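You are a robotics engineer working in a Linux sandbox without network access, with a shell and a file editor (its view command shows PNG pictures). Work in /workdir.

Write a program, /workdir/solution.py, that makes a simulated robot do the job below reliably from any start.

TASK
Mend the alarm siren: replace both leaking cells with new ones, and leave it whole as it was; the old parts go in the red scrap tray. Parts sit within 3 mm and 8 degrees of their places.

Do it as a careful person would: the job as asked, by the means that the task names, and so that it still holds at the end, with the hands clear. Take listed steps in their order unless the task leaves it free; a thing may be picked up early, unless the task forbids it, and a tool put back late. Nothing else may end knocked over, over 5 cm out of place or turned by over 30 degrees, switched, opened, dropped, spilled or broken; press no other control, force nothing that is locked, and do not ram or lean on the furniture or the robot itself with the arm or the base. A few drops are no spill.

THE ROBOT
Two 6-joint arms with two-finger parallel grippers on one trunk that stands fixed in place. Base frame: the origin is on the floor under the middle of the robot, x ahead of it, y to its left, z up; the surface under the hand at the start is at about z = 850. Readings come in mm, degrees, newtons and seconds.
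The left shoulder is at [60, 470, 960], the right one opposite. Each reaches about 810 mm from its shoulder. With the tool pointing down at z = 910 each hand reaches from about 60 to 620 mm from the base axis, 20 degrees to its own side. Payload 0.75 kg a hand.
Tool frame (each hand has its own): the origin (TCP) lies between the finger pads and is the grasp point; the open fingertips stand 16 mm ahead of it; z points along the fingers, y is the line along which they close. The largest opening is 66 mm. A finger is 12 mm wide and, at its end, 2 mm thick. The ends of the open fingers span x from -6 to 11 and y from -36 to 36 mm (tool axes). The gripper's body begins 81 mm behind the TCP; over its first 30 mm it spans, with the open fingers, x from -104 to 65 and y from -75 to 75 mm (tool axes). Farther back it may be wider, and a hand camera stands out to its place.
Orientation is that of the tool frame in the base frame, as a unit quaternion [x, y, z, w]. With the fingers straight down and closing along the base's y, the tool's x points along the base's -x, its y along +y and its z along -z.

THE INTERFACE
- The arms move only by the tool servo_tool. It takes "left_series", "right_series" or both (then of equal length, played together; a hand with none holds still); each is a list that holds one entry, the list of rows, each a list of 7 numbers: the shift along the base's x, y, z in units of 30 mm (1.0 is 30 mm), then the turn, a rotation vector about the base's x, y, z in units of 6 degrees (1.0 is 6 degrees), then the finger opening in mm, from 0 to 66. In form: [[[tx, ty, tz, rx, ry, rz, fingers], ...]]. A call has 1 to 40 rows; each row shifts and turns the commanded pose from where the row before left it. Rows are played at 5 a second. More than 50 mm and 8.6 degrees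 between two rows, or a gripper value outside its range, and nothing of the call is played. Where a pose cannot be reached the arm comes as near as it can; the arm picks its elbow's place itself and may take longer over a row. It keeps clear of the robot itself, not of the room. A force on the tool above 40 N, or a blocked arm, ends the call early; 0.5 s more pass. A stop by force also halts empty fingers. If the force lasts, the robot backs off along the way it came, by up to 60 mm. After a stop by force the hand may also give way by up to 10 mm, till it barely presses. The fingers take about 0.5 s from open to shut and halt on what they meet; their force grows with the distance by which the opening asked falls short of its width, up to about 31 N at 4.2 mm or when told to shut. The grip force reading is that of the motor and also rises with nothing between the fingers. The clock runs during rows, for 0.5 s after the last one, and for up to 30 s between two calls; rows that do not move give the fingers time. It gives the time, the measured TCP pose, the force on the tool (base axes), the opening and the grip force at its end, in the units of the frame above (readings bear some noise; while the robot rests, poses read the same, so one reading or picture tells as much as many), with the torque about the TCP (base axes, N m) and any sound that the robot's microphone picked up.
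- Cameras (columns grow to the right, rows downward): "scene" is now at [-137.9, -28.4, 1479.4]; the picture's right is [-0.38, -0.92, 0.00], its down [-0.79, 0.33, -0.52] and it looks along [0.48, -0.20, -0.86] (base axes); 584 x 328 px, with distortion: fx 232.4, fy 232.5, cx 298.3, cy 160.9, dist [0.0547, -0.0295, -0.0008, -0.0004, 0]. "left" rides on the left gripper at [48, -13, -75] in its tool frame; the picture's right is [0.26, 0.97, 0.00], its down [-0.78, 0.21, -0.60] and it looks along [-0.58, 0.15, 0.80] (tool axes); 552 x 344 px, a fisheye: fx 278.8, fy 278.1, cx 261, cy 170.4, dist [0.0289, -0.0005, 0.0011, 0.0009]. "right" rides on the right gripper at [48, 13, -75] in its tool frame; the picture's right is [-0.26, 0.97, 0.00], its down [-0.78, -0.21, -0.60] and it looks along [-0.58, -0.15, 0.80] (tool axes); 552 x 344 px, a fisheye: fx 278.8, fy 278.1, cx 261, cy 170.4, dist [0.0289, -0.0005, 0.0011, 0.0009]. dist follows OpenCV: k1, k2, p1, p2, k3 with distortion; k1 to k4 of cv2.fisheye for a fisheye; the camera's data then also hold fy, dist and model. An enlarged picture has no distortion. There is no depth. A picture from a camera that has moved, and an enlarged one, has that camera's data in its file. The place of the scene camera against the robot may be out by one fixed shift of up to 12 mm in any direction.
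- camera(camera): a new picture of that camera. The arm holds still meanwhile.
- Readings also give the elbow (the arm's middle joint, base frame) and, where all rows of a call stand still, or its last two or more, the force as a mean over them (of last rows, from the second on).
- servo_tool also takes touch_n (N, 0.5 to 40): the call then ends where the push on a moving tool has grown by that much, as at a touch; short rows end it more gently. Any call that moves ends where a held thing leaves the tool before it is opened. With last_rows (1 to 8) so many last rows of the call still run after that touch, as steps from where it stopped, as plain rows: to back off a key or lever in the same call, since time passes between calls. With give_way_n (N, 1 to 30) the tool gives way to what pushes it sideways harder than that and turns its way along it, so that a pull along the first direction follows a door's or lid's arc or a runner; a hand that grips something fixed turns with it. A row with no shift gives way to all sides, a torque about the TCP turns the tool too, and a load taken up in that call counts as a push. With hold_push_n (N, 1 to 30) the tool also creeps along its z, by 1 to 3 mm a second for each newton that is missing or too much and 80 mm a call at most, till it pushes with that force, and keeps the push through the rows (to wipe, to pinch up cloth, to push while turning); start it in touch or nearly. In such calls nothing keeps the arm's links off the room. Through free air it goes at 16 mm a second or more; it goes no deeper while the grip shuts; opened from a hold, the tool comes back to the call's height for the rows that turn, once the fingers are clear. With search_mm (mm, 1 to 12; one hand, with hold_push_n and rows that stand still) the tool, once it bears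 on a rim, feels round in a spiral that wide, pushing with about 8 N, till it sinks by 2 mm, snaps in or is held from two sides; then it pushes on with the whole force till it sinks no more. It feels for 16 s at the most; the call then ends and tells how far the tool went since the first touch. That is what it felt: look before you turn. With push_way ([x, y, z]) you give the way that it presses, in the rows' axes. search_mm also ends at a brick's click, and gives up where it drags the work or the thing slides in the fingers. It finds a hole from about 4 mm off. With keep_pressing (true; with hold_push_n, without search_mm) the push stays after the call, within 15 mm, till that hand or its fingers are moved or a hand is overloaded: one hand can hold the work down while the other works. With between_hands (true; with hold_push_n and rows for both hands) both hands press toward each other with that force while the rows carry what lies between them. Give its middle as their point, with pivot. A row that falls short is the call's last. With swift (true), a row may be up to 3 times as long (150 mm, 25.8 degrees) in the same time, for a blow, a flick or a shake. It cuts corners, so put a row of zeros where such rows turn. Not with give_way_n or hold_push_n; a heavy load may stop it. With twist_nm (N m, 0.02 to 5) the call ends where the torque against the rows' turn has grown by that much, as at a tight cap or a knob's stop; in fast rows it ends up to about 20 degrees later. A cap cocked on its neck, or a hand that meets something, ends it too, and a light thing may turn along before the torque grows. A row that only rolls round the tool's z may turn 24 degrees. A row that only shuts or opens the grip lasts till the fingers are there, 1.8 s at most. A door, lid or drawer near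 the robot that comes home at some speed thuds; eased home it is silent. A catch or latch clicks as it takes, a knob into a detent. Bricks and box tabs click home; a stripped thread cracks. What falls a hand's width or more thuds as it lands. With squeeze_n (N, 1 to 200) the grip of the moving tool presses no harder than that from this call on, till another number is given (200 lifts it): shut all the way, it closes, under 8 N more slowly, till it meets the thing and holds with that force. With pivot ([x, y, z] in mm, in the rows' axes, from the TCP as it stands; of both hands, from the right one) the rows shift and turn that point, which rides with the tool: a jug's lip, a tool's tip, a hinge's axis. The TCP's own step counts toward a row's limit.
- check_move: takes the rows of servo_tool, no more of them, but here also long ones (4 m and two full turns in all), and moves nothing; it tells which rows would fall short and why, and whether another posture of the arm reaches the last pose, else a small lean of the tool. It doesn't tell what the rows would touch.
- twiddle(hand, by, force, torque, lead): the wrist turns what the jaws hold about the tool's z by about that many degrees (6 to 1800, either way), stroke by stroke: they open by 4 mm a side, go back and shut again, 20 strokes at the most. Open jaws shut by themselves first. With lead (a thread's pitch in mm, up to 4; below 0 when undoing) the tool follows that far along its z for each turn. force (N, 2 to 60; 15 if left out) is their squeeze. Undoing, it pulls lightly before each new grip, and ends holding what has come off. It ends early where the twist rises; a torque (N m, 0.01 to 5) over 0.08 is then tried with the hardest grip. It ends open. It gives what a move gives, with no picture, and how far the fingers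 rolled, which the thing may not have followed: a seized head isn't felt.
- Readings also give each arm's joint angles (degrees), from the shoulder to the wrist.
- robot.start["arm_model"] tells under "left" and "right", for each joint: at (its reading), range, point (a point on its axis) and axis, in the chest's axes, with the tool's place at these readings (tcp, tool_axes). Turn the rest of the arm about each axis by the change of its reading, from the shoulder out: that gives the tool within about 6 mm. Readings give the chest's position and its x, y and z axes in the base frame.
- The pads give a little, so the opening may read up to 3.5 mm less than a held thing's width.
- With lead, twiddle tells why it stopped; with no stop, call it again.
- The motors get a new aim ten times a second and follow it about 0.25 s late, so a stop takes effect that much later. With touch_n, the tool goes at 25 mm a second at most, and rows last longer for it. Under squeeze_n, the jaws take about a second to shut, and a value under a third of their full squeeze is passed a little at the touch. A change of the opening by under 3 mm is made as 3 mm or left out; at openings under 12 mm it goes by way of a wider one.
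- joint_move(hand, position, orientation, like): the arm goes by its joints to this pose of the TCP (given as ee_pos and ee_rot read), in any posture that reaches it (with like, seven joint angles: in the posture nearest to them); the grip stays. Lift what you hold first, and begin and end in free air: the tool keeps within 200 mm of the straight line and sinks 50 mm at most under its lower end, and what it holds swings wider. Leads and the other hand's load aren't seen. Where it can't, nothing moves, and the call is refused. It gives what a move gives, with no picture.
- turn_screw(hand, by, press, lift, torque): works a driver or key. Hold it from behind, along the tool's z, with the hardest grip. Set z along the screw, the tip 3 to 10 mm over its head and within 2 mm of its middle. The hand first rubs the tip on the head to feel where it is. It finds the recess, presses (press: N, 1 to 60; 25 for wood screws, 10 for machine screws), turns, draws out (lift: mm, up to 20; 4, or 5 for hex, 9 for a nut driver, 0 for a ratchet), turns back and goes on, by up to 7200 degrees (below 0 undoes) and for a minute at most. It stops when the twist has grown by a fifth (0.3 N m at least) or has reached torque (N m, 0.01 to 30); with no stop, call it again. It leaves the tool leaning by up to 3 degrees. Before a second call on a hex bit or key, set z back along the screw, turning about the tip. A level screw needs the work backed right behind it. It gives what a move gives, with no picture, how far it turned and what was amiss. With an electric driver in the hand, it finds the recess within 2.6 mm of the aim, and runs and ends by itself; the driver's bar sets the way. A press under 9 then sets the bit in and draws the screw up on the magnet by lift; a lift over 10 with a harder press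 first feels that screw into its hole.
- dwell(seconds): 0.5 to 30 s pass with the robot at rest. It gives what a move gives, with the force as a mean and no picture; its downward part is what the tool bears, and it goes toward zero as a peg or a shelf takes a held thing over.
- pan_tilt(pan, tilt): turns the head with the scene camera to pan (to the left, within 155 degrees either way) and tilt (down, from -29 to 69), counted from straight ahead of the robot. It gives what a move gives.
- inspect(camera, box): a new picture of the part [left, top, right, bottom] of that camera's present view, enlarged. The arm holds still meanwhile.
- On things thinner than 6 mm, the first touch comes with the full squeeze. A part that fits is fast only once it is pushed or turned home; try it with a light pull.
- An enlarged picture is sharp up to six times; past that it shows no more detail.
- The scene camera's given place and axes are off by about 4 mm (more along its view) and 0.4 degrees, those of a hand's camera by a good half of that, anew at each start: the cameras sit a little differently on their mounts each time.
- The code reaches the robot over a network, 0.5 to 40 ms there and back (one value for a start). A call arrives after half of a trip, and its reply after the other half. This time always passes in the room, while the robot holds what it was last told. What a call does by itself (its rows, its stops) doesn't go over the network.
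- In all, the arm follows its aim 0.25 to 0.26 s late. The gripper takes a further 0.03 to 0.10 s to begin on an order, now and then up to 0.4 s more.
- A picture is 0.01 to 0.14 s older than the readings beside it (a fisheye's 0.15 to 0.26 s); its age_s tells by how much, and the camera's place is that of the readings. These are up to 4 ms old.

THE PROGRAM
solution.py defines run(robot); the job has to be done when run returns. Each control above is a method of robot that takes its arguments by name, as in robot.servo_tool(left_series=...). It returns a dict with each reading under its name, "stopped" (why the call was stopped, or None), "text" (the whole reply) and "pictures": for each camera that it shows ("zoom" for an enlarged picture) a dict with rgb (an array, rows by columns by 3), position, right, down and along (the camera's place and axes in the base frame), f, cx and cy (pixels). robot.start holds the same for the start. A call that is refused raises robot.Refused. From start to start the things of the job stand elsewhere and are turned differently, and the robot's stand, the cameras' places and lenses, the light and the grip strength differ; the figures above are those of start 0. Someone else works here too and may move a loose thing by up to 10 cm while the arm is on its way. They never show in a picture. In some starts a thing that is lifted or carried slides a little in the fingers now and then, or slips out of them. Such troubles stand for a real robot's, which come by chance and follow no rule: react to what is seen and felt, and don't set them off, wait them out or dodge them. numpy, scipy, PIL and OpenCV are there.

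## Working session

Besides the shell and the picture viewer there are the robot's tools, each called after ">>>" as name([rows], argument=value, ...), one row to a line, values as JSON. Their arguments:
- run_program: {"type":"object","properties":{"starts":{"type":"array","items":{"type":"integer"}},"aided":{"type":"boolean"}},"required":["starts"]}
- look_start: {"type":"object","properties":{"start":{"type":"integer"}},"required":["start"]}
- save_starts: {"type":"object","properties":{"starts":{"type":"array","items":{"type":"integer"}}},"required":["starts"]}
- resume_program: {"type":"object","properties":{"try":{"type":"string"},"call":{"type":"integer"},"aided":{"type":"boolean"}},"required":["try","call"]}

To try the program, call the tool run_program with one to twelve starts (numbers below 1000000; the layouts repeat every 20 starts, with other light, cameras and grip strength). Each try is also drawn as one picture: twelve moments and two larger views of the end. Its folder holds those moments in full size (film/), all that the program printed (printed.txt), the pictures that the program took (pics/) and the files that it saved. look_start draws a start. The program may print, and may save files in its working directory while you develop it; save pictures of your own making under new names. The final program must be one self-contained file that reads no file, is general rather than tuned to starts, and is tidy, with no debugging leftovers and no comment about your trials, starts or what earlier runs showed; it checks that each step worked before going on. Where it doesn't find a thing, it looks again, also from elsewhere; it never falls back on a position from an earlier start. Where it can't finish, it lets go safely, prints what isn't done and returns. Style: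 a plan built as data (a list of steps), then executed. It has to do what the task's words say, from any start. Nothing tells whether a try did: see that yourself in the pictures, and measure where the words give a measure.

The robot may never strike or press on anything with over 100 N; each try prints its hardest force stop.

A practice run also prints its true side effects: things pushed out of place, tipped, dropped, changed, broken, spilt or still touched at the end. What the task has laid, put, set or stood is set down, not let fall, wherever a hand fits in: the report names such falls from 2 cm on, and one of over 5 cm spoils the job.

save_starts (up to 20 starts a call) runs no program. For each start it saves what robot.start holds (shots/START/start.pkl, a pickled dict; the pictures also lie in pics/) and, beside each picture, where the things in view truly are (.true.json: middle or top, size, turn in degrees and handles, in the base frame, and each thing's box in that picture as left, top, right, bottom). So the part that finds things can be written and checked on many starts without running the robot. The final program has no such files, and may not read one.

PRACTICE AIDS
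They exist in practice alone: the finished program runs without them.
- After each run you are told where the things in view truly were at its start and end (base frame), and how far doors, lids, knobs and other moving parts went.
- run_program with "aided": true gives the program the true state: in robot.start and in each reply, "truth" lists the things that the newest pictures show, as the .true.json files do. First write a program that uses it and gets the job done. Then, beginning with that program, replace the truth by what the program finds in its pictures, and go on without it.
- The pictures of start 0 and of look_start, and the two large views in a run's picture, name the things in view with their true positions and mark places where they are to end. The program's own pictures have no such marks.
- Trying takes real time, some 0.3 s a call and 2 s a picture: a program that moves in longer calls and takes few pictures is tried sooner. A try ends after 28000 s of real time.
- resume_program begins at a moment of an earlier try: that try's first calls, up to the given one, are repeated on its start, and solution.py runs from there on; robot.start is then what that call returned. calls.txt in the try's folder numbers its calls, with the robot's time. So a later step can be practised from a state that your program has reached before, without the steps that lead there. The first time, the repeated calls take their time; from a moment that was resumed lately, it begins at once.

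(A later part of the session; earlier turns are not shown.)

```bash
cd /workdir && ls && cat mk.sh ed.py && wc -l src/*.py && cat src/p1_vision.py
```

```text
a1.py
a2.py
a3.py
a4.py
a5.py
a6.py
a7.py
a8.py
a9.py
ana.py
arm.py
dv.py
ed.py
eng.py
exp.py
exp2lib.py
explib.py
kin.py
mk.sh
mont.py
pics
pr.py
pr2.py
rep.py
runs
shots
solution.py
src
src_v0
src_v1
src_v2
src_v3
start0
t1.py
t2.py
t3.py
t4.py
t5.py
t6.py
t7.py
t8.py
t9.py
tr.py
u1.py
u10.py
u11.py
u12.py
u13.py
u2.py
u3.py
u4.py
u5.py
u6.py
u7.py
u8.py
u9.py
w1.py
w2.py
w3.py
w4.py
w5.py
w6.py
w7.py
w8.py
w9.py
#!/bin/sh
cd /workdir
if [ "$1" = final ]; then cat src/p1_vision.py src/p2_hand.py src/p3_job.py > solution.py; else cat src/p1_vision.py src/p2_hand.py src/p3_job.py src/dev.py > solution.py; fi
python -c "import ast;ast.parse(open('solution.py').read())" && wc -l solution.py; python -m pyflakes solution.py 2>/dev/null | head
def sub(f,a,b):
    s=open(f).read(); assert s.count(a)==1,(f,a,s.count(a)); open(f,'w').write(s.replace(a,b))
V='/workdir/src/p1_vision.py'; H='/workdir/src/p2_hand.py'; J='/workdir/src/p3_job.py'; D='/workdir/src/dev.py'
   75 src/dev.py
  443 src/p1_vision.py
  231 src/p2_hand.py
  604 src/p3_job.py
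   81 src/x1.py
 1434 total
"""Mend the alarm siren: cover off, leaking cells into the tray, new cells in, cover on.

Lengths are in mm, angles in degrees, forces in newtons; poses are 4 x 4 matrices.
The siren's frame has its origin under the middle of the case, x toward the
mounting tab and z up. The cover shares that frame while it is on. A cell's
frame lies in its middle, with x toward its red end.
"""
import copy
import itertools
from collections import namedtuple

import cv2
import numpy as np
from scipy.spatial.transform import Rotation


class Trouble(Exception):
    """A step did not go as it should; it is begun again with a fresh look."""


# ---------------------------------------------------------------- geometry

def frame(axes=np.eye(3), origin=(0, 0, 0)):
    pose = np.eye(4)
    pose[:3, :3], pose[:3, 3] = axes, origin
    return pose


def shift(x=0, y=0, z=0):
    return frame(origin=(x, y, z))


def spin(vector):
    return Rotation.from_rotvec(vector, degrees=True).as_matrix()


def turn(x=0, y=0, z=0):
    return frame(spin((x, y, z)))


def inverse(pose):
    return frame(pose[:3, :3].T, -pose[:3, :3].T @ pose[:3, 3])


def apply(pose, points):
    return np.asarray(points, float) @ pose[:3, :3].T + pose[:3, 3]


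def squared(columns):
    """The rotation matrix nearest to three roughly square axes."""
    u, _, v = np.linalg.svd(np.transpose(columns))
    return u @ v


def difference(a, b):
    """The shift and the rotation vector that take pose b to pose a."""
    rotation = Rotation.from_matrix(a[:3, :3] @ b[:3, :3].T)
    return np.r_[a[:3, 3] - b[:3, 3], rotation.as_rotvec(degrees=True)]


def displaced(pose, by):
    return frame(spin(by[3:]) @ pose[:3, :3], pose[:3, 3] + by[:3])


def apart(a, b):
    """Distance and angle between two poses."""
    return np.linalg.norm(difference(a, b).reshape(2, 3), axis=1)


def heading(pose):
    return np.degrees(np.arctan2(pose[1, 0], pose[0, 0]))


def between(a, b, share):
    """A tool pose on the way from a to b; the wrist rolls through the middle of its range."""
    roll = np.array([0, 0, 0, 0, 0, heading(b) % 360 - heading(a) % 360])
    return displaced(displaced(a, difference(displaced(b, -roll), a) * share), roll * share)


def levelled(pose):
    return shift(*pose[:3, 3]) @ turn(z=heading(pose))


def unpitched(pose, point):
    """A pose turned about one of its points until its x axis is level."""
    roll = np.degrees(np.arctan2(pose[2, 1], pose[2, 2]))
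    return levelled(pose @ shift(*point)) @ turn(x=roll) @ inverse(shift(*point))


def corners(bounds, margin=0):
    ends = np.reshape(bounds, (3, 2)) + (-margin, margin)
    return np.array(np.meshgrid(*ends)).reshape(3, -1).T


# ---------------------------------------------------------------- pictures

LIGHT, DARK, YELLOW, RED, GREEN, BLUE, UNBLUE, BROWN = range(8)


def balanced(rgb):
    """A picture without its colour cast, which the blue of the board gives away."""
    casts = -np.diff(np.log(rgb + 12)) - (-0.40, -0.35)
    board = (abs(casts) < 0.12).all(-1)
    warm, lime = np.median(casts[board], 0) if board.mean() > 0.02 else (0, 0)
    return rgb * np.exp([-warm, 0, lime], dtype=np.float32)


def contrasts(rgb):
    """Per colour name, a measure that is higher inside a patch of that colour than around it."""
    r, g, b = np.moveaxis(np.log(rgb + 12), -1, 0)
    light = (r + g + b) / 3
    return np.stack([light, -light - abs(r - b), np.minimum(r, g) - b, r - np.maximum(g, b),
                     g - np.maximum(r, b), b - r, r - b, -np.hypot(r - g - 0.27, g - b - 0.32)], -1)


def colour_masks(rgb):
    """Per colour name, which pixels have it; lightness is judged against the blue board."""
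    r, g, b = np.moveaxis(np.log(rgb + 12), -1, 0)
    light, warm, lime = (r + g + b) / 3, r - g, g - b
    blue = (b - r > 0.4) & (lime < -0.08)
    board = np.percentile(light[blue], 70) if blue.mean() > 0.01 else np.median(light)
    grey = (abs(warm) < 0.16) & (abs(lime) < 0.18)
    return [grey & (light > min(board + 0.15, 5.4)),
            ~blue & (light < board - 0.15) & (abs(warm) < 0.25) & (abs(lime) < 0.3),
            (lime > 0.5) & (warm > -0.1) & (warm < 0.45),
            (warm > 0.45) & (lime < 0.4),
            (warm < -0.12) & (lime > 0.03),
            blue, ~blue,
            (warm > 0.08) & (warm < 0.42) & (lime > 0.12) & (lime < 0.5)]


class View:
    """An enlarged picture and the pose of its camera."""

    def __init__(self, picture):
        self.focal, self.centre = picture["f"], np.array([picture["cx"], picture["cy"]])
        axes = squared([picture["right"], picture["down"], picture["along"]])
        self.pose = frame(axes, picture["position"])
        self.rgb = balanced(cv2.GaussianBlur(picture["rgb"].astype(np.float32), (0, 0), 0.8))
        self.masks = colour_masks(self.rgb)
        self.clear = (self.rgb.max(-1) > 1).astype(np.float32)
        self.clear = cv2.erode(self.clear, np.ones((7, 7)), borderValue=0)

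    def project(self, pose, points):
        seen = apply(inverse(self.pose) @ pose, points)
        return seen[..., :2] / np.maximum(seen[..., 2:], 1) * self.focal + self.centre

    def hide(self, pose, points):
        """Leave out the part of the picture that a convex body covers."""
        hull = cv2.convexHull(np.round(self.project(pose, points)).astype(np.int32))
        cv2.fillConvexPoly(self.clear, hull, 0)

    def eye(self, pose):
        return apply(inverse(pose), self.pose[:3, 3])


def sample(image, pixels):
    pixels = np.atleast_3d(pixels.T).T.astype(np.float32)
    return cv2.remap(image, pixels[..., 0], pixels[..., 1], cv2.INTER_LINEAR)


# ---------------------------------------------------------------- edge models
# An edge point is a row: place (3), tangent (3), outward direction (3), colour inside it.

def line(a, b, outward, colour, trim=0.8, step=1.5):
    a, b = np.array(a, float), np.array(b, float)
    length = np.linalg.norm(b - a)
    along = np.linspace(trim, length - trim, max(2, int((length - 2 * trim) / step) + 1))
    tangent = (b - a) / length
    return np.array([[*(a + s * tangent), *tangent, *outward, colour] for s in along])


def rectangle(x0, x1, y0, y1, z, colour, **spacing):
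    return np.vstack([line((x0, y0, z), (x1, y0, z), (0, -1, 0), colour, **spacing),
                      line((x0, y1, z), (x1, y1, z), (0, 1, 0), colour, **spacing),
                      line((x0, y0, z), (x0, y1, z), (-1, 0, 0), colour, **spacing),
                      line((x1, y0, z), (x1, y1, z), (1, 0, 0), colour, **spacing)])


def circle(x, y, z, radius, colour):
    angles = np.linspace(0, 2 * np.pi, 16, endpoint=False)
    return np.array([[x + radius * c, y + radius * s, z, -s, c, 0, c, s, 0, colour]
                     for c, s in zip(np.cos(angles), np.sin(angles))])


def silhouette(bounds, eye, colour, **spacing):
    """The edges of a box at which a face that is seen meets one that is not."""
    ends, axes, edges = np.reshape(bounds, (3, 2)).astype(float), np.eye(3), []
    for i, j, k in ((0, 1, 2), (1, 2, 0), (2, 0, 1)):
        for side_i, side_j in ((-1, -1), (-1, 1), (1, -1), (1, 1)):
            outward = side_i * axes[i] + side_j * axes[j]
            a = np.where(outward > 0, ends[:, 1], ends[:, 0])
            b = np.where(axes[k] > 0, ends[:, 1], a)
            if side_i * (eye - a)[i] * side_j * (eye - a)[j] < 0 and b[k] - a[k] > 2.5:
                edges.append(line(a, b, outward, colour, **spacing))
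    return np.vstack(edges)


def unhidden(edges, eye, boxes):
    points = edges[:, :3]
    rays = np.where(abs(eye - points) < 1e-6, 1e-6, eye - points)
    keep = np.ones(len(edges), bool)
    for bounds in boxes:
        low, high = np.reshape(bounds, (3, 2)).T
        a, b = (low + 0.3 - points) / rays, (high - 0.3 - points) / rays
        near, far = np.minimum(a, b).max(1), np.maximum(a, b).min(1)
        keep &= (near >= far) | (far <= 0)
    return edges[keep]


def match_edges(view, pose, edges, reach, width=3):
    """Where each model point's edge is in the picture, sought along its normal."""
    points, rows = edges[:, :3], np.arange(len(edges))
    pixels = view.project(pose, points)
    tangent = view.project(pose, points + 0.1 * edges[:, 3:6]) - pixels
    outward = view.project(pose, points + 0.1 * edges[:, 6:9]) - pixels
    normal = tangent[:, ::-1] * (1, -1) / (np.linalg.norm(tangent, axis=1)[:, None] + 1e-9)
    normal *= np.where((normal * outward).sum(1) < 0, -1, 1)[:, None]
    offsets = np.arange(-reach - width - 1, reach + width + 2)
    ladder = pixels[:, None] + offsets[:, None] * normal[:, None]
    colours = sample(view.rgb, ladder)
    profile = contrasts(colours)[rows, :, edges[:, 9].astype(int)]
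    middle = np.arange(width, len(offsets) - width)
    steps = sum(profile[:, middle - k] - profile[:, middle + k] for k in range(1, width + 1))
    steps *= (sample(view.clear, ladder)[:, middle] > 0.99) / width
    peaks = (steps[:, 1:-1] >= steps[:, :-2]) & (steps[:, 1:-1] > steps[:, 2:])
    merit = peaks * steps[:, 1:-1] * np.exp(-0.5 * (offsets[middle[1:-1]] / reach) ** 2)
    at = merit.argmax(1) + width + 1
    outside = colours[rows, at + width][:, None]
    swing = colours[rows, at - width][:, None] - outside
    across = colours[rows[:, None], at[:, None] + np.arange(1 - width, width)] - outside
    share = np.clip((across * swing).sum(-1) / ((swing ** 2).sum(-1) + 1e-6), 0, 1)
    found = pixels + (offsets[at] - width + 0.5 + share.sum(1))[:, None] * normal
    visible = sample(view.clear, pixels[:, None])[:, 0] > 0.99
    matched = visible & (steps[rows, at - width] > 0.12) & (merit.max(1) > 0)
    return found, normal, matched, visible


# A fitted pose, and the share of the visible edge points that agree with it.
Fit = namedtuple("Fit", "pose agreement")


def fit(view, guess, model, spread, reaches):
    """Fit an edge model to a picture; spread is how far the pose may stray from the guess."""
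    prior, change = np.diag(1 / np.square(spread, dtype=float)), np.zeros(6)

    def posed(by):
        return guess @ frame(spin(by[3:]), by[:3])

    def misses(by):
        return ((view.project(posed(by), edges[:, :3]) - found) * normal).sum(1)

    for reach in reaches:
        edges = model(view.eye(posed(change)))
        found, normal, matched, visible = match_edges(view, posed(change), edges, reach)
        for k in range(6):
            miss = misses(change)
            slope = np.stack([(misses(change + d) - miss) * 1e3 for d in np.eye(6) / 1e3], 1)
            scale = max(0.5 * reach * 0.7 ** k, 0.6)
            weighted = slope.T * matched / (1 + (miss / scale) ** 2) ** 2 / (2 * scale) ** 2
            change -= np.linalg.solve(weighted @ slope + prior, weighted @ miss + prior @ change)
    agreeing = matched & (abs(misses(change)) < 1.5)
    return Fit(posed(change), agreeing.sum() / max(visible.sum(), 0.35 * len(edges)))


def likeness(view, pose, shape):
    """How well the picture's colours agree with a shape at a pose, from -1 to 1."""
    score = 0
    for colour, weight, points in shape.patches:
        signs = (2.0 * view.masks[colour] - 1).astype(np.float32) * view.clear
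        score += weight * sample(signs, view.project(pose, points)[:, None]).mean()
    return score / sum(abs(weight) for _, weight, _ in shape.patches)


def search(view, shape, middle, span, swing=180, count=1, cell=2.0):
    """The places around a level pose where a shape's colours show best, with their scores."""
    rim = int(max(np.linalg.norm(p[:, :2], axis=1).max() for _, _, p in shape.patches) / cell) + 1
    nx, ny = (int(s / cell) for s in span)
    x, y = np.meshgrid(np.arange(-nx - rim, nx + rim + 1), np.arange(-ny - rim, ny + rim + 1))
    plans = []
    for colour, weight, points in shape.patches:
        signs = (2.0 * view.masks[colour] - 1).astype(np.float32) * view.clear
        plane = np.stack([x * cell, y * cell, np.full(x.shape, points[0, 2])], -1)
        plan = sample(cv2.blur(signs, (3, 3)), view.project(middle, plane))
        plans.append(cv2.blur(plan, (2, 2)) * np.float32(weight / len(points)))
    angles = np.arange(-swing, swing + 1, 5)
    scores = np.zeros((len(angles), 2 * ny + 1, 2 * nx + 1), np.float32)
    for score, angle in zip(scores, angles):
        for plan, (_, _, points) in zip(plans, shape.patches):
            for i, j in np.round(apply(turn(z=angle), points)[:, :2] / cell).astype(int) + rim:
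                score += plan[j:j + 2 * ny + 1, i:i + 2 * nx + 1]
    scores /= sum(abs(weight) for _, weight, _ in shape.patches)
    places = []
    for _ in range(count):
        k, j, i = np.unravel_index(scores.argmax(), scores.shape)
        pose = middle @ shift((i - nx) * cell, (j - ny) * cell) @ turn(z=angles[k])
        places.append((scores[k, j, i], pose))
        near = apply(inverse(pose) @ middle, np.stack([x, y, 0 * x], -1) * cell)[rim:-rim, rim:-rim]
        scores[:, (abs(near[..., :2]) < 1.5 * np.array(shape.bounds[1:4:2])).all(-1)] = -1
    return places


# ---------------------------------------------------------------- the things

# A kind of thing: its box, its origin's height when it lies on the board, its patches of
# colour, its edges as a function of the eye's place, and how it is taken.
Shape = namedtuple("Shape", "name bounds rest patches edges grip", defaults=[None])
# The fingertips' place, the opening to come with, the gap when held, the room it needs,
# and the leans and turns that the hand may take.
Grip = namedtuple("Grip", "tips opening width room stances",
                  defaults=[((20, 0), (20, 180), (8, 0), (8, 180))])


def patch(colour, weight, xs, ys, z):
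    return colour, weight, np.array([(x, y, z) for x in xs for y in ys], float)


def cover_edges(eye):
    edges = np.vstack([rectangle(-60, -28, -20, 20, 34, LIGHT),
                       rectangle(28, 60, -9, 9, 34, YELLOW)])
    return unhidden(edges, eye, [(-23, 23, -14, 14, 34, 46)])


def base_edges(eye):
    walls = [(-65, 65, -29, -26, 0, 12), (-65, 65, 26, 29, 0, 12), (-65, 65, -29, 29, 0, 2),
             (-65, -62, -29, 29, 0, 12), (62, 65, -29, 29, 0, 12)]
    block, relay = (-95, -65, -14, 14, 0, 24), (-51.7, -34.3, -18, -2.2, 5.75, 18.2)
    rim = np.vstack([silhouette((-65, 65, -29, 29, 0, 12), eye, UNBLUE, step=2.7),
                     silhouette((65, 89, -13, 13, 0, 3), eye, UNBLUE),
                     silhouette(block, eye, UNBLUE)])
    joins = (abs(abs(rim[:, 0]) - 67) < 5) & (abs(rim[:, 1]) < 16)
    edges = [rim[~joins], circle(79, 0, 3, 3.3, BLUE), silhouette(relay, eye, YELLOW)]
    for y, mark in ((-14, -9.7), (14, 10.3)):
        edges += [rectangle(-19.6, -12.7, y - 1.05, y + 1.05, 5.75, LIGHT),
                  rectangle(49.3, 56.7, mark - 0.9, mark + 0.9, 5.75, LIGHT),
                  rectangle(52.1, 53.9, mark - 3.7, mark + 3.7, 5.75, LIGHT)]
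        walls.append((-11, 47, y - 7, y + 7, 6, 24))
    return unhidden(np.vstack(edges), eye, walls + [block, relay])


def tray_edges(eye):
    """The tray's rim, but for a side whose sloping wall shows below it."""
    rim = rectangle(-50, 50, -65, 65, 22, RED, trim=10, step=2.5)
    return rim[((eye - rim[:, :3]) * rim[:, 6:9]).sum(1) < 0.4 * eye[2]]


def cell_edges(colour, radius, minus=-25, band=14, plus=24):
    def edges(eye):
        facing = np.arctan2(eye[2], eye[1])
        half = np.arccos(radius / max(np.hypot(eye[1], eye[2]), radius + 1))
        parts = []
        for angle in (facing - half, facing + half):
            outward = np.array([0, np.cos(angle), np.sin(angle)])
            for a, b, inside in ((minus, band, colour), (band, plus, RED)):
                parts.append(line(radius * outward + (a, 0, 0), radius * outward + (b, 0, 0),
                                  outward, inside, step=1.2))
        for x, way, inside in ((minus, -1, colour), (band, -1, RED), (plus, 1, RED)):
            far_side = x != band and way * (eye[0] - x) > 0
            for angle in facing + np.pi * far_side + np.linspace(-1, 1, 13):
                c, s = np.cos(angle), np.sin(angle)
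                outward = (0, c, s) if far_side else (way, 0, 0)
                parts.append([[x, radius * c, radius * s, 0, -s, c, *outward, inside]])
        return np.vstack(parts)
    return edges


def cell_shape(name, colour, radius):
    return Shape(name, (-25, 25, -7, 7, -7, 7), 7,
                 [patch(colour, 3, range(-21, 12, 4), (-4, 0, 4), 3),
                  patch(RED, 1.5, (17, 21), (-3, 3), 3),
                  patch(colour, -0.7, range(-20, 21, 10), (-12, 12), 3),
                  patch(colour, -0.3, (-31,), (-3, 3), 3)],
                 cell_edges(colour, radius), Grip((0, 0, -3.5), 24, 13, (35, 27)))


COVER = Shape("cover", (-65, 65, -29, 29, 12, 46), -12,
              [patch(YELLOW, 2, range(32, 57, 6), (-6, 0, 6), 34),
               patch(LIGHT, 1, (-57, -44, -31), (-17, -8, 8, 17), 34),
               patch(DARK, 1, range(-55, 56, 22), (-24.5, 24.5), 34),
               patch(DARK, 0.7, (32, 44, 56), (-14, 14), 34),
               patch(DARK, 0.3, (-15, 0, 15), (-10, 10), 34)],
              cover_edges, Grip((-5, 0, 17), 66, 57, (72, 46)))
BASE = Shape("open siren", (-95, 89, -29, 29, 0, 24), 0,
             [patch(YELLOW, 2, (-48, -43, -38), (-15, -10, -5), 18),
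              patch(UNBLUE, 1, (72, 85), (-9, -3, 3, 9), 3),
              patch(GREEN, 0.5, (-57, -26, 58), (-20, 0, 20), 6),
              patch(DARK, 0.7, (-90, -80, -70), (-9, 0, 9), 22),
              patch(UNBLUE, 1, range(-60, 61, 20), (-26, 26), 10),
              patch(BLUE, 0.7, (-85, 80), (-26, 26), 0)], base_edges)
TRAY = Shape("tray", (-50, 50, -65, 65, 0, 22), 0,
             [patch(RED, 2, range(-44, 45, 22), range(-58, 59, 29), 18),
              patch(RED, -1, (-58, 58), range(-50, 51, 25), 18),
              patch(RED, -1, range(-40, 41, 20), (-74, 74), 18)], tray_edges)
BOARD = Shape("kit board", (-260, 260, -95, 95, -8, 0), 0,
              [patch(BLUE, 2, range(-245, 246, 35), (-82, -40, 0, 40, 82), 0),
               patch(BLUE, -1, range(-240, 241, 40), (-110, 110), 0),
               patch(BLUE, -0.5, (-275, 275), range(-80, 81, 40), 0)],
              lambda eye: silhouette((-260, 260, -95, 95, -8, 0), eye, BLUE, step=6))
OLD_CELL = cell_shape("leaking cell", BROWN, 7.3)
NEW_CELL = cell_shape("new cell", GREEN, 7.1)


def refine(view, shape, guess, doubt, flat=False):
    """Fit a thing from a guess that is good to about doubt mm; flat keeps height and tilt."""
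    spread = doubt * np.array([1, 1, 1, 0.5, 0.5, 0.5])
    if flat:
        spread[2:5] = 0.01
    if shape.name.endswith("cell"):
        spread[3] = 0.01
    widest = np.clip(1.3 * doubt * view.focal / np.linalg.norm(view.eye(guess)), 5, 26)
    return fit(view, guess, shape.edges, spread, np.geomspace(widest, 3, 5).round().astype(int))


def refine_best(view, shape, guesses):
    """The best fit from several rough guesses."""
    fits = []
    for guess in guesses:
        fits.append(refine(view, shape, guess, 13))
        if fits[-1].agreement > 0.85:
            break
    return max(fits, key=lambda found: found.agreement)


def tumbled(view, shape, guess):
    """Poses that look like the guess, for a loose thing that may lie tipped or on top of others."""
    face = shift(z=shape.patches[0][2][0, 2])
    eye = view.eye(guess @ face)
    tilts = [(0, 0), (0, 18), (0, -18)] + [(25, 0), (-25, 0)] * (shape is COVER)
    return [guess @ face @ shift(*eye * height / eye[2]) @ turn(*tilt) @ inverse(face)
            for height, tilt in itertools.product((0, 14, -12, 28), tilts)]


def sight(view, shape, expected, span=0, doubt=5, flat=False, least=0.6):
    """The pose of a thing that is expected at a place; with span, it is sought that far around."""
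    if span:
        guess = search(view, shape, levelled(expected), (span, span), 20)[0][1]
        nearby = [guess, expected, guess @ shift(x=10), guess @ shift(x=-10)]
        found = refine_best(view, shape, tumbled(view, shape, guess) if shape.grip else nearby)
    else:
        found = refine(view, shape, expected, doubt, flat)
    if found.agreement < least:
        raise Trouble(f"the {shape.name} is not where it was")
    return found.pose
```

```bash
cd /workdir && cat src/p2_hand.py
```

```text
# ---------------------------------------------------------------- the hands

JOINTS = [0, 1, 3, 4, 5, 6]
FRICTION = np.array([0.3, 0.65, 0.4, 0.12, 0.08, 0.25])    # a joint trails its aim by this
LEAST_STEP = np.array([0.05, 0.06, 0.06, 0.15, 0.15, 0.3])
STIFFNESS = np.array([50, 190, 250, 35, 70, 15])           # N m per radian
JOINT_MARGIN = np.array([5, 5, 30, 5, 5, 5])
TIP = 16                                                   # the fingertips, ahead of the TCP
HAND_BOX = [100, 0, 420, 320]


def finger_edges(opening):
    edges = []
    for side in (-1, 1):
        y = side * opening / 2
        edges += [line((-5, y, TIP), (5, y, TIP), (0, -side, 1), DARK, 0.6, 0.6),
                  line((-5, y, TIP), (-9, y + side * 1.13, TIP - 12), (-1, -side, 0), DARK, 0.6),
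                  line((5, y + side * 1.73, TIP), (7.4, y + side * 7.1, TIP - 12),
                       (1, side, 1), DARK, 0.6)]
    return np.vstack(edges)


def finger_hull(opening, side):
    return [(x * (5.5 + widening * back), side * (opening / 2 + y + slope * back), TIP + 0.6 - back)
            for back in (0, 65) for x in (-1, 1)
            for y, slope, widening in ((-0.4, 0.094, 0.34), (2.3, 0.45, 0.21))]


def tool_at(tips, lean, flip=0):
    """The tool's pose in a thing's frame: fingertips at a point, closing across its length.

    The hand leans away from its camera, which then looks down from above.
    """
    return shift(*tips) @ turn(z=flip) @ turn(y=180 + lean) @ shift(z=-TIP)


class Chain:
    """The kinematics of one arm."""

    def __init__(self, start, side):
        model = start["arm_model"][side]
        self.home, self.points, self.axes, self.limits = (
            np.array(model[key], float)[JOINTS] for key in ("at", "point", "axis", "range"))
        self.axes /= np.linalg.norm(self.axes, axis=1, keepdims=True)
        self.chest = shift(*start["chest position"])
        self.tool = frame(squared(model["tool_axes"]), model["tcp"])
        self.shoulder = apply(self.chest, self.points[1])

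    def forward(self, angles):
        """The tool's pose and its rates of change with each joint."""
        pose, axes, points = self.chest, [], []
        for rotation, axis, point in zip(spin(self.axes * (angles - self.home)[:, None]),
                                         self.axes, self.points):
            axes.append(pose[:3, :3] @ axis)
            points.append(apply(pose, point))
            pose = pose @ frame(rotation, point - rotation @ point)
        pose = pose @ self.tool
        return pose, np.hstack([np.radians(np.cross(axes, pose[:3, 3] - points)), axes]).T

    def solve(self, goal, angles):
        for _ in range(20):
            pose, rates = self.forward(angles)
            miss = difference(goal, pose)
            if abs(miss).max() < 1e-3:
                return angles
            step = np.linalg.solve(rates.T @ rates + 1e-3 * np.eye(6), rates.T @ miss)
            angles = angles + step * min(1, 20 / abs(step).max())
        return None

    def reaches(self, goal):
        roll = (heading(goal) % 360 - heading(self.tool) % 360) * self.axes[-1, 2]
        angles = self.solve(goal, self.home + (0, 0, 0, 0, 0, roll))
        low, high = self.limits.T
        return angles is not None and all((low + JOINT_MARGIN < angles)
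                                          & (angles < high - JOINT_MARGIN))


class Hand:
    """One arm with its gripper and camera.

    The soft joints trail their aims, so each aim is set ahead by the friction and by a sag
    that is learnt on the way. The pose read from the motors is off too; it is corrected
    whenever the camera sees a thing of known place.
    """

    def __init__(self, robot, side):
        self.robot, self.side, self.chain = robot, side, Chain(robot.start, side)
        self.note(robot.start)
        self.sent, self.aim, self.sag = self.read, self.angles, np.zeros(6)
        self.error, self.mount = np.zeros(6), None
        self.opening, self.width, self.heard, self.blocked = 66, 0, "", False
        self.load = self.load_pose = self.source = None

    def note(self, reply):
        axes = Rotation.from_quat(reply[self.side + "_ee_rot"]).as_matrix()
        self.read = frame(axes, reply[self.side + "_ee_pos"])
        self.gap = reply[self.side + "_finger_gap"]
        self.upthrust = reply.get(self.side + "_mean force", reply[self.side + "_wrist_force"])[2]
        angles = np.array(reply[self.side + "_joint angles"])[JOINTS]
        refined = self.chain.solve(self.read, angles)
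        self.angles = angles if refined is None else refined

    @property
    def pose(self):
        return displaced(self.read, self.error)

    @property
    def held(self):
        return self.pose @ self.load_pose

    def reaches(self, goal):
        return self.chain.reaches(displaced(goal, -self.error))

    def play(self, aims, rest=2):
        """Send the joints through a list of aims and let them come to rest."""
        rows = []
        for aim in aims:
            pose = self.chain.forward(aim)[0]
            count = int(max(apart(pose, self.sent) / (48, 8.4))) + 1
            step = difference(pose, self.sent) / np.repeat((30, 6), 3) / count
            rows += [[*step, self.opening]] * count
            self.sent = pose
        rows += [[0] * 6 + [self.opening]] * rest
        for first in range(0, len(rows), 40):
            reply = self.robot.servo_tool(**{self.side + "_series": [rows[first:first + 40]]})
            self.note(reply)
            self.heard += " ".join(row for row in reply["text"].splitlines() if "heard" in row)
            if reply["stopped"]:
                self.sent, self.aim = self.read, self.angles
                raise Trouble(f"the {self.side} arm was stopped: {reply['stopped']}")
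        if self.load and self.gap < self.width - 3:
            raise Trouble(f"the {self.load.name} slipped out of the {self.side} hand")

    def move(self, goal, pace=25, push=None):
        """Go straight to a pose; with push, bear up or down there with about that force."""
        goal = displaced(goal, -self.error)
        count = int(max(apart(between(self.read, goal, 0.5), self.read) * 2 / (pace, 7))) + 1
        angles = reached = before = self.angles
        sense, aim, aims = np.zeros(6), self.aim, []
        for share in np.arange(1, count + 1) / count:
            angles = self.chain.solve(between(self.read, goal, share), angles)
            if angles is None:
                raise Trouble(f"the {self.side} arm cannot reach that far")
            going = abs(angles - reached) > LEAST_STEP
            sense = np.where(going, np.sign(angles - reached), sense)
            reached = np.where(going, angles, reached)
            aim = np.where(going, angles + self.sag + sense * FRICTION, aim)
            aims.append(aim)
        self.aim = aim
        torques = np.degrees(self.chain.forward(angles)[1][2]) * (push or 0) / 1000
        self.play(np.array(aims) + np.degrees(torques / STIFFNESS))
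        self.blocked = self.read[2, 3] > goal[2, 3] + 2 and self.upthrust > 4.5
        if push is None and not self.blocked:
            rate = np.where(abs(self.angles - before) > 3, 1, 0.5) * abs(sense)
            self.sag += rate * (aim - self.angles - sense * FRICTION - self.sag)

    def travel(self, goal, leg=70):
        """Move through free air in legs, which keeps the hand near the straight line."""
        start = self.pose
        count = int(apart(start, goal)[0] / leg) + 1
        for share in np.arange(1, count + 1) / count:
            self.move(between(start, goal, share), pace=15)

    def settle(self, goal, within=1.0):
        """Move to a pose in free air and correct until the hand is that near."""
        for _ in range(6):
            miss = difference(goal, self.pose)
            if np.linalg.norm(miss * (1, 1, 0.5, 0.6, 0.6, 0.6)) < within:
                break
            self.move(goal)
            if self.blocked:
                break

    def lower(self, goals):
        """Go down through a list of poses, but stop on anything in the way."""
        for goal in goals:
            self.move(goal, pace=6)
            if self.blocked:
                self.relax()
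                return

    def relax(self):
        """Stop bearing on whatever the hand touches."""
        self.aim = self.angles + self.sag
        self.play([self.aim])

    def rise(self, height):
        """Go straight up until the TCP is at least that high."""
        if self.pose[2, 3] < height - 3:
            self.move(shift(z=height - self.pose[2, 3]) @ self.pose, pace=12)

    def open(self, opening):
        self.opening, self.load = opening, None
        self.play([], rest=3)

    def shut(self, width, name):
        self.open(0)
        self.width = self.gap
        if abs(self.gap - width) > 2.5:
            raise Trouble(f"the {self.side} hand did not get hold of the {name}")

    def look(self):
        view = View(self.robot.inspect(camera=self.side, box=HAND_BOX)["pictures"]["zoom"])
        if self.mount is not None:
            view.pose = self.pose @ self.mount
            for side in (-1, 1):
                view.hide(self.pose, finger_hull(self.gap, side))
        return view

    def calibrate(self):
        """Find the camera's true place on the gripper from where it sees the fingertips."""
        mounts = []
        for opening in (56, 40, 24, 48, 32, 64):
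            self.open(opening)
            view, edges = self.look(), finger_edges(self.gap)
            tool, agreement = fit(view, self.read, lambda eye: edges, (4, 4, 4, 0.01, 0.01, 0.01),
                                  (26, 18, 12, 8, 5, 3))
            mount = inverse(tool) @ view.pose
            if agreement > 0.75:
                for other in mounts:
                    if apart(mount, other)[0] < 0.8:
                        self.mount = displaced(other, difference(mount, other) / 2)
                        return
                mounts.append(mount)
        raise Trouble(f"the {self.side} camera does not show the fingertips clearly")

    def anchor(self, seen, known):
        """Correct the hand's pose so that a thing just seen comes to lie where it is known."""
        self.error = difference(known @ inverse(seen) @ self.pose, self.read)
```

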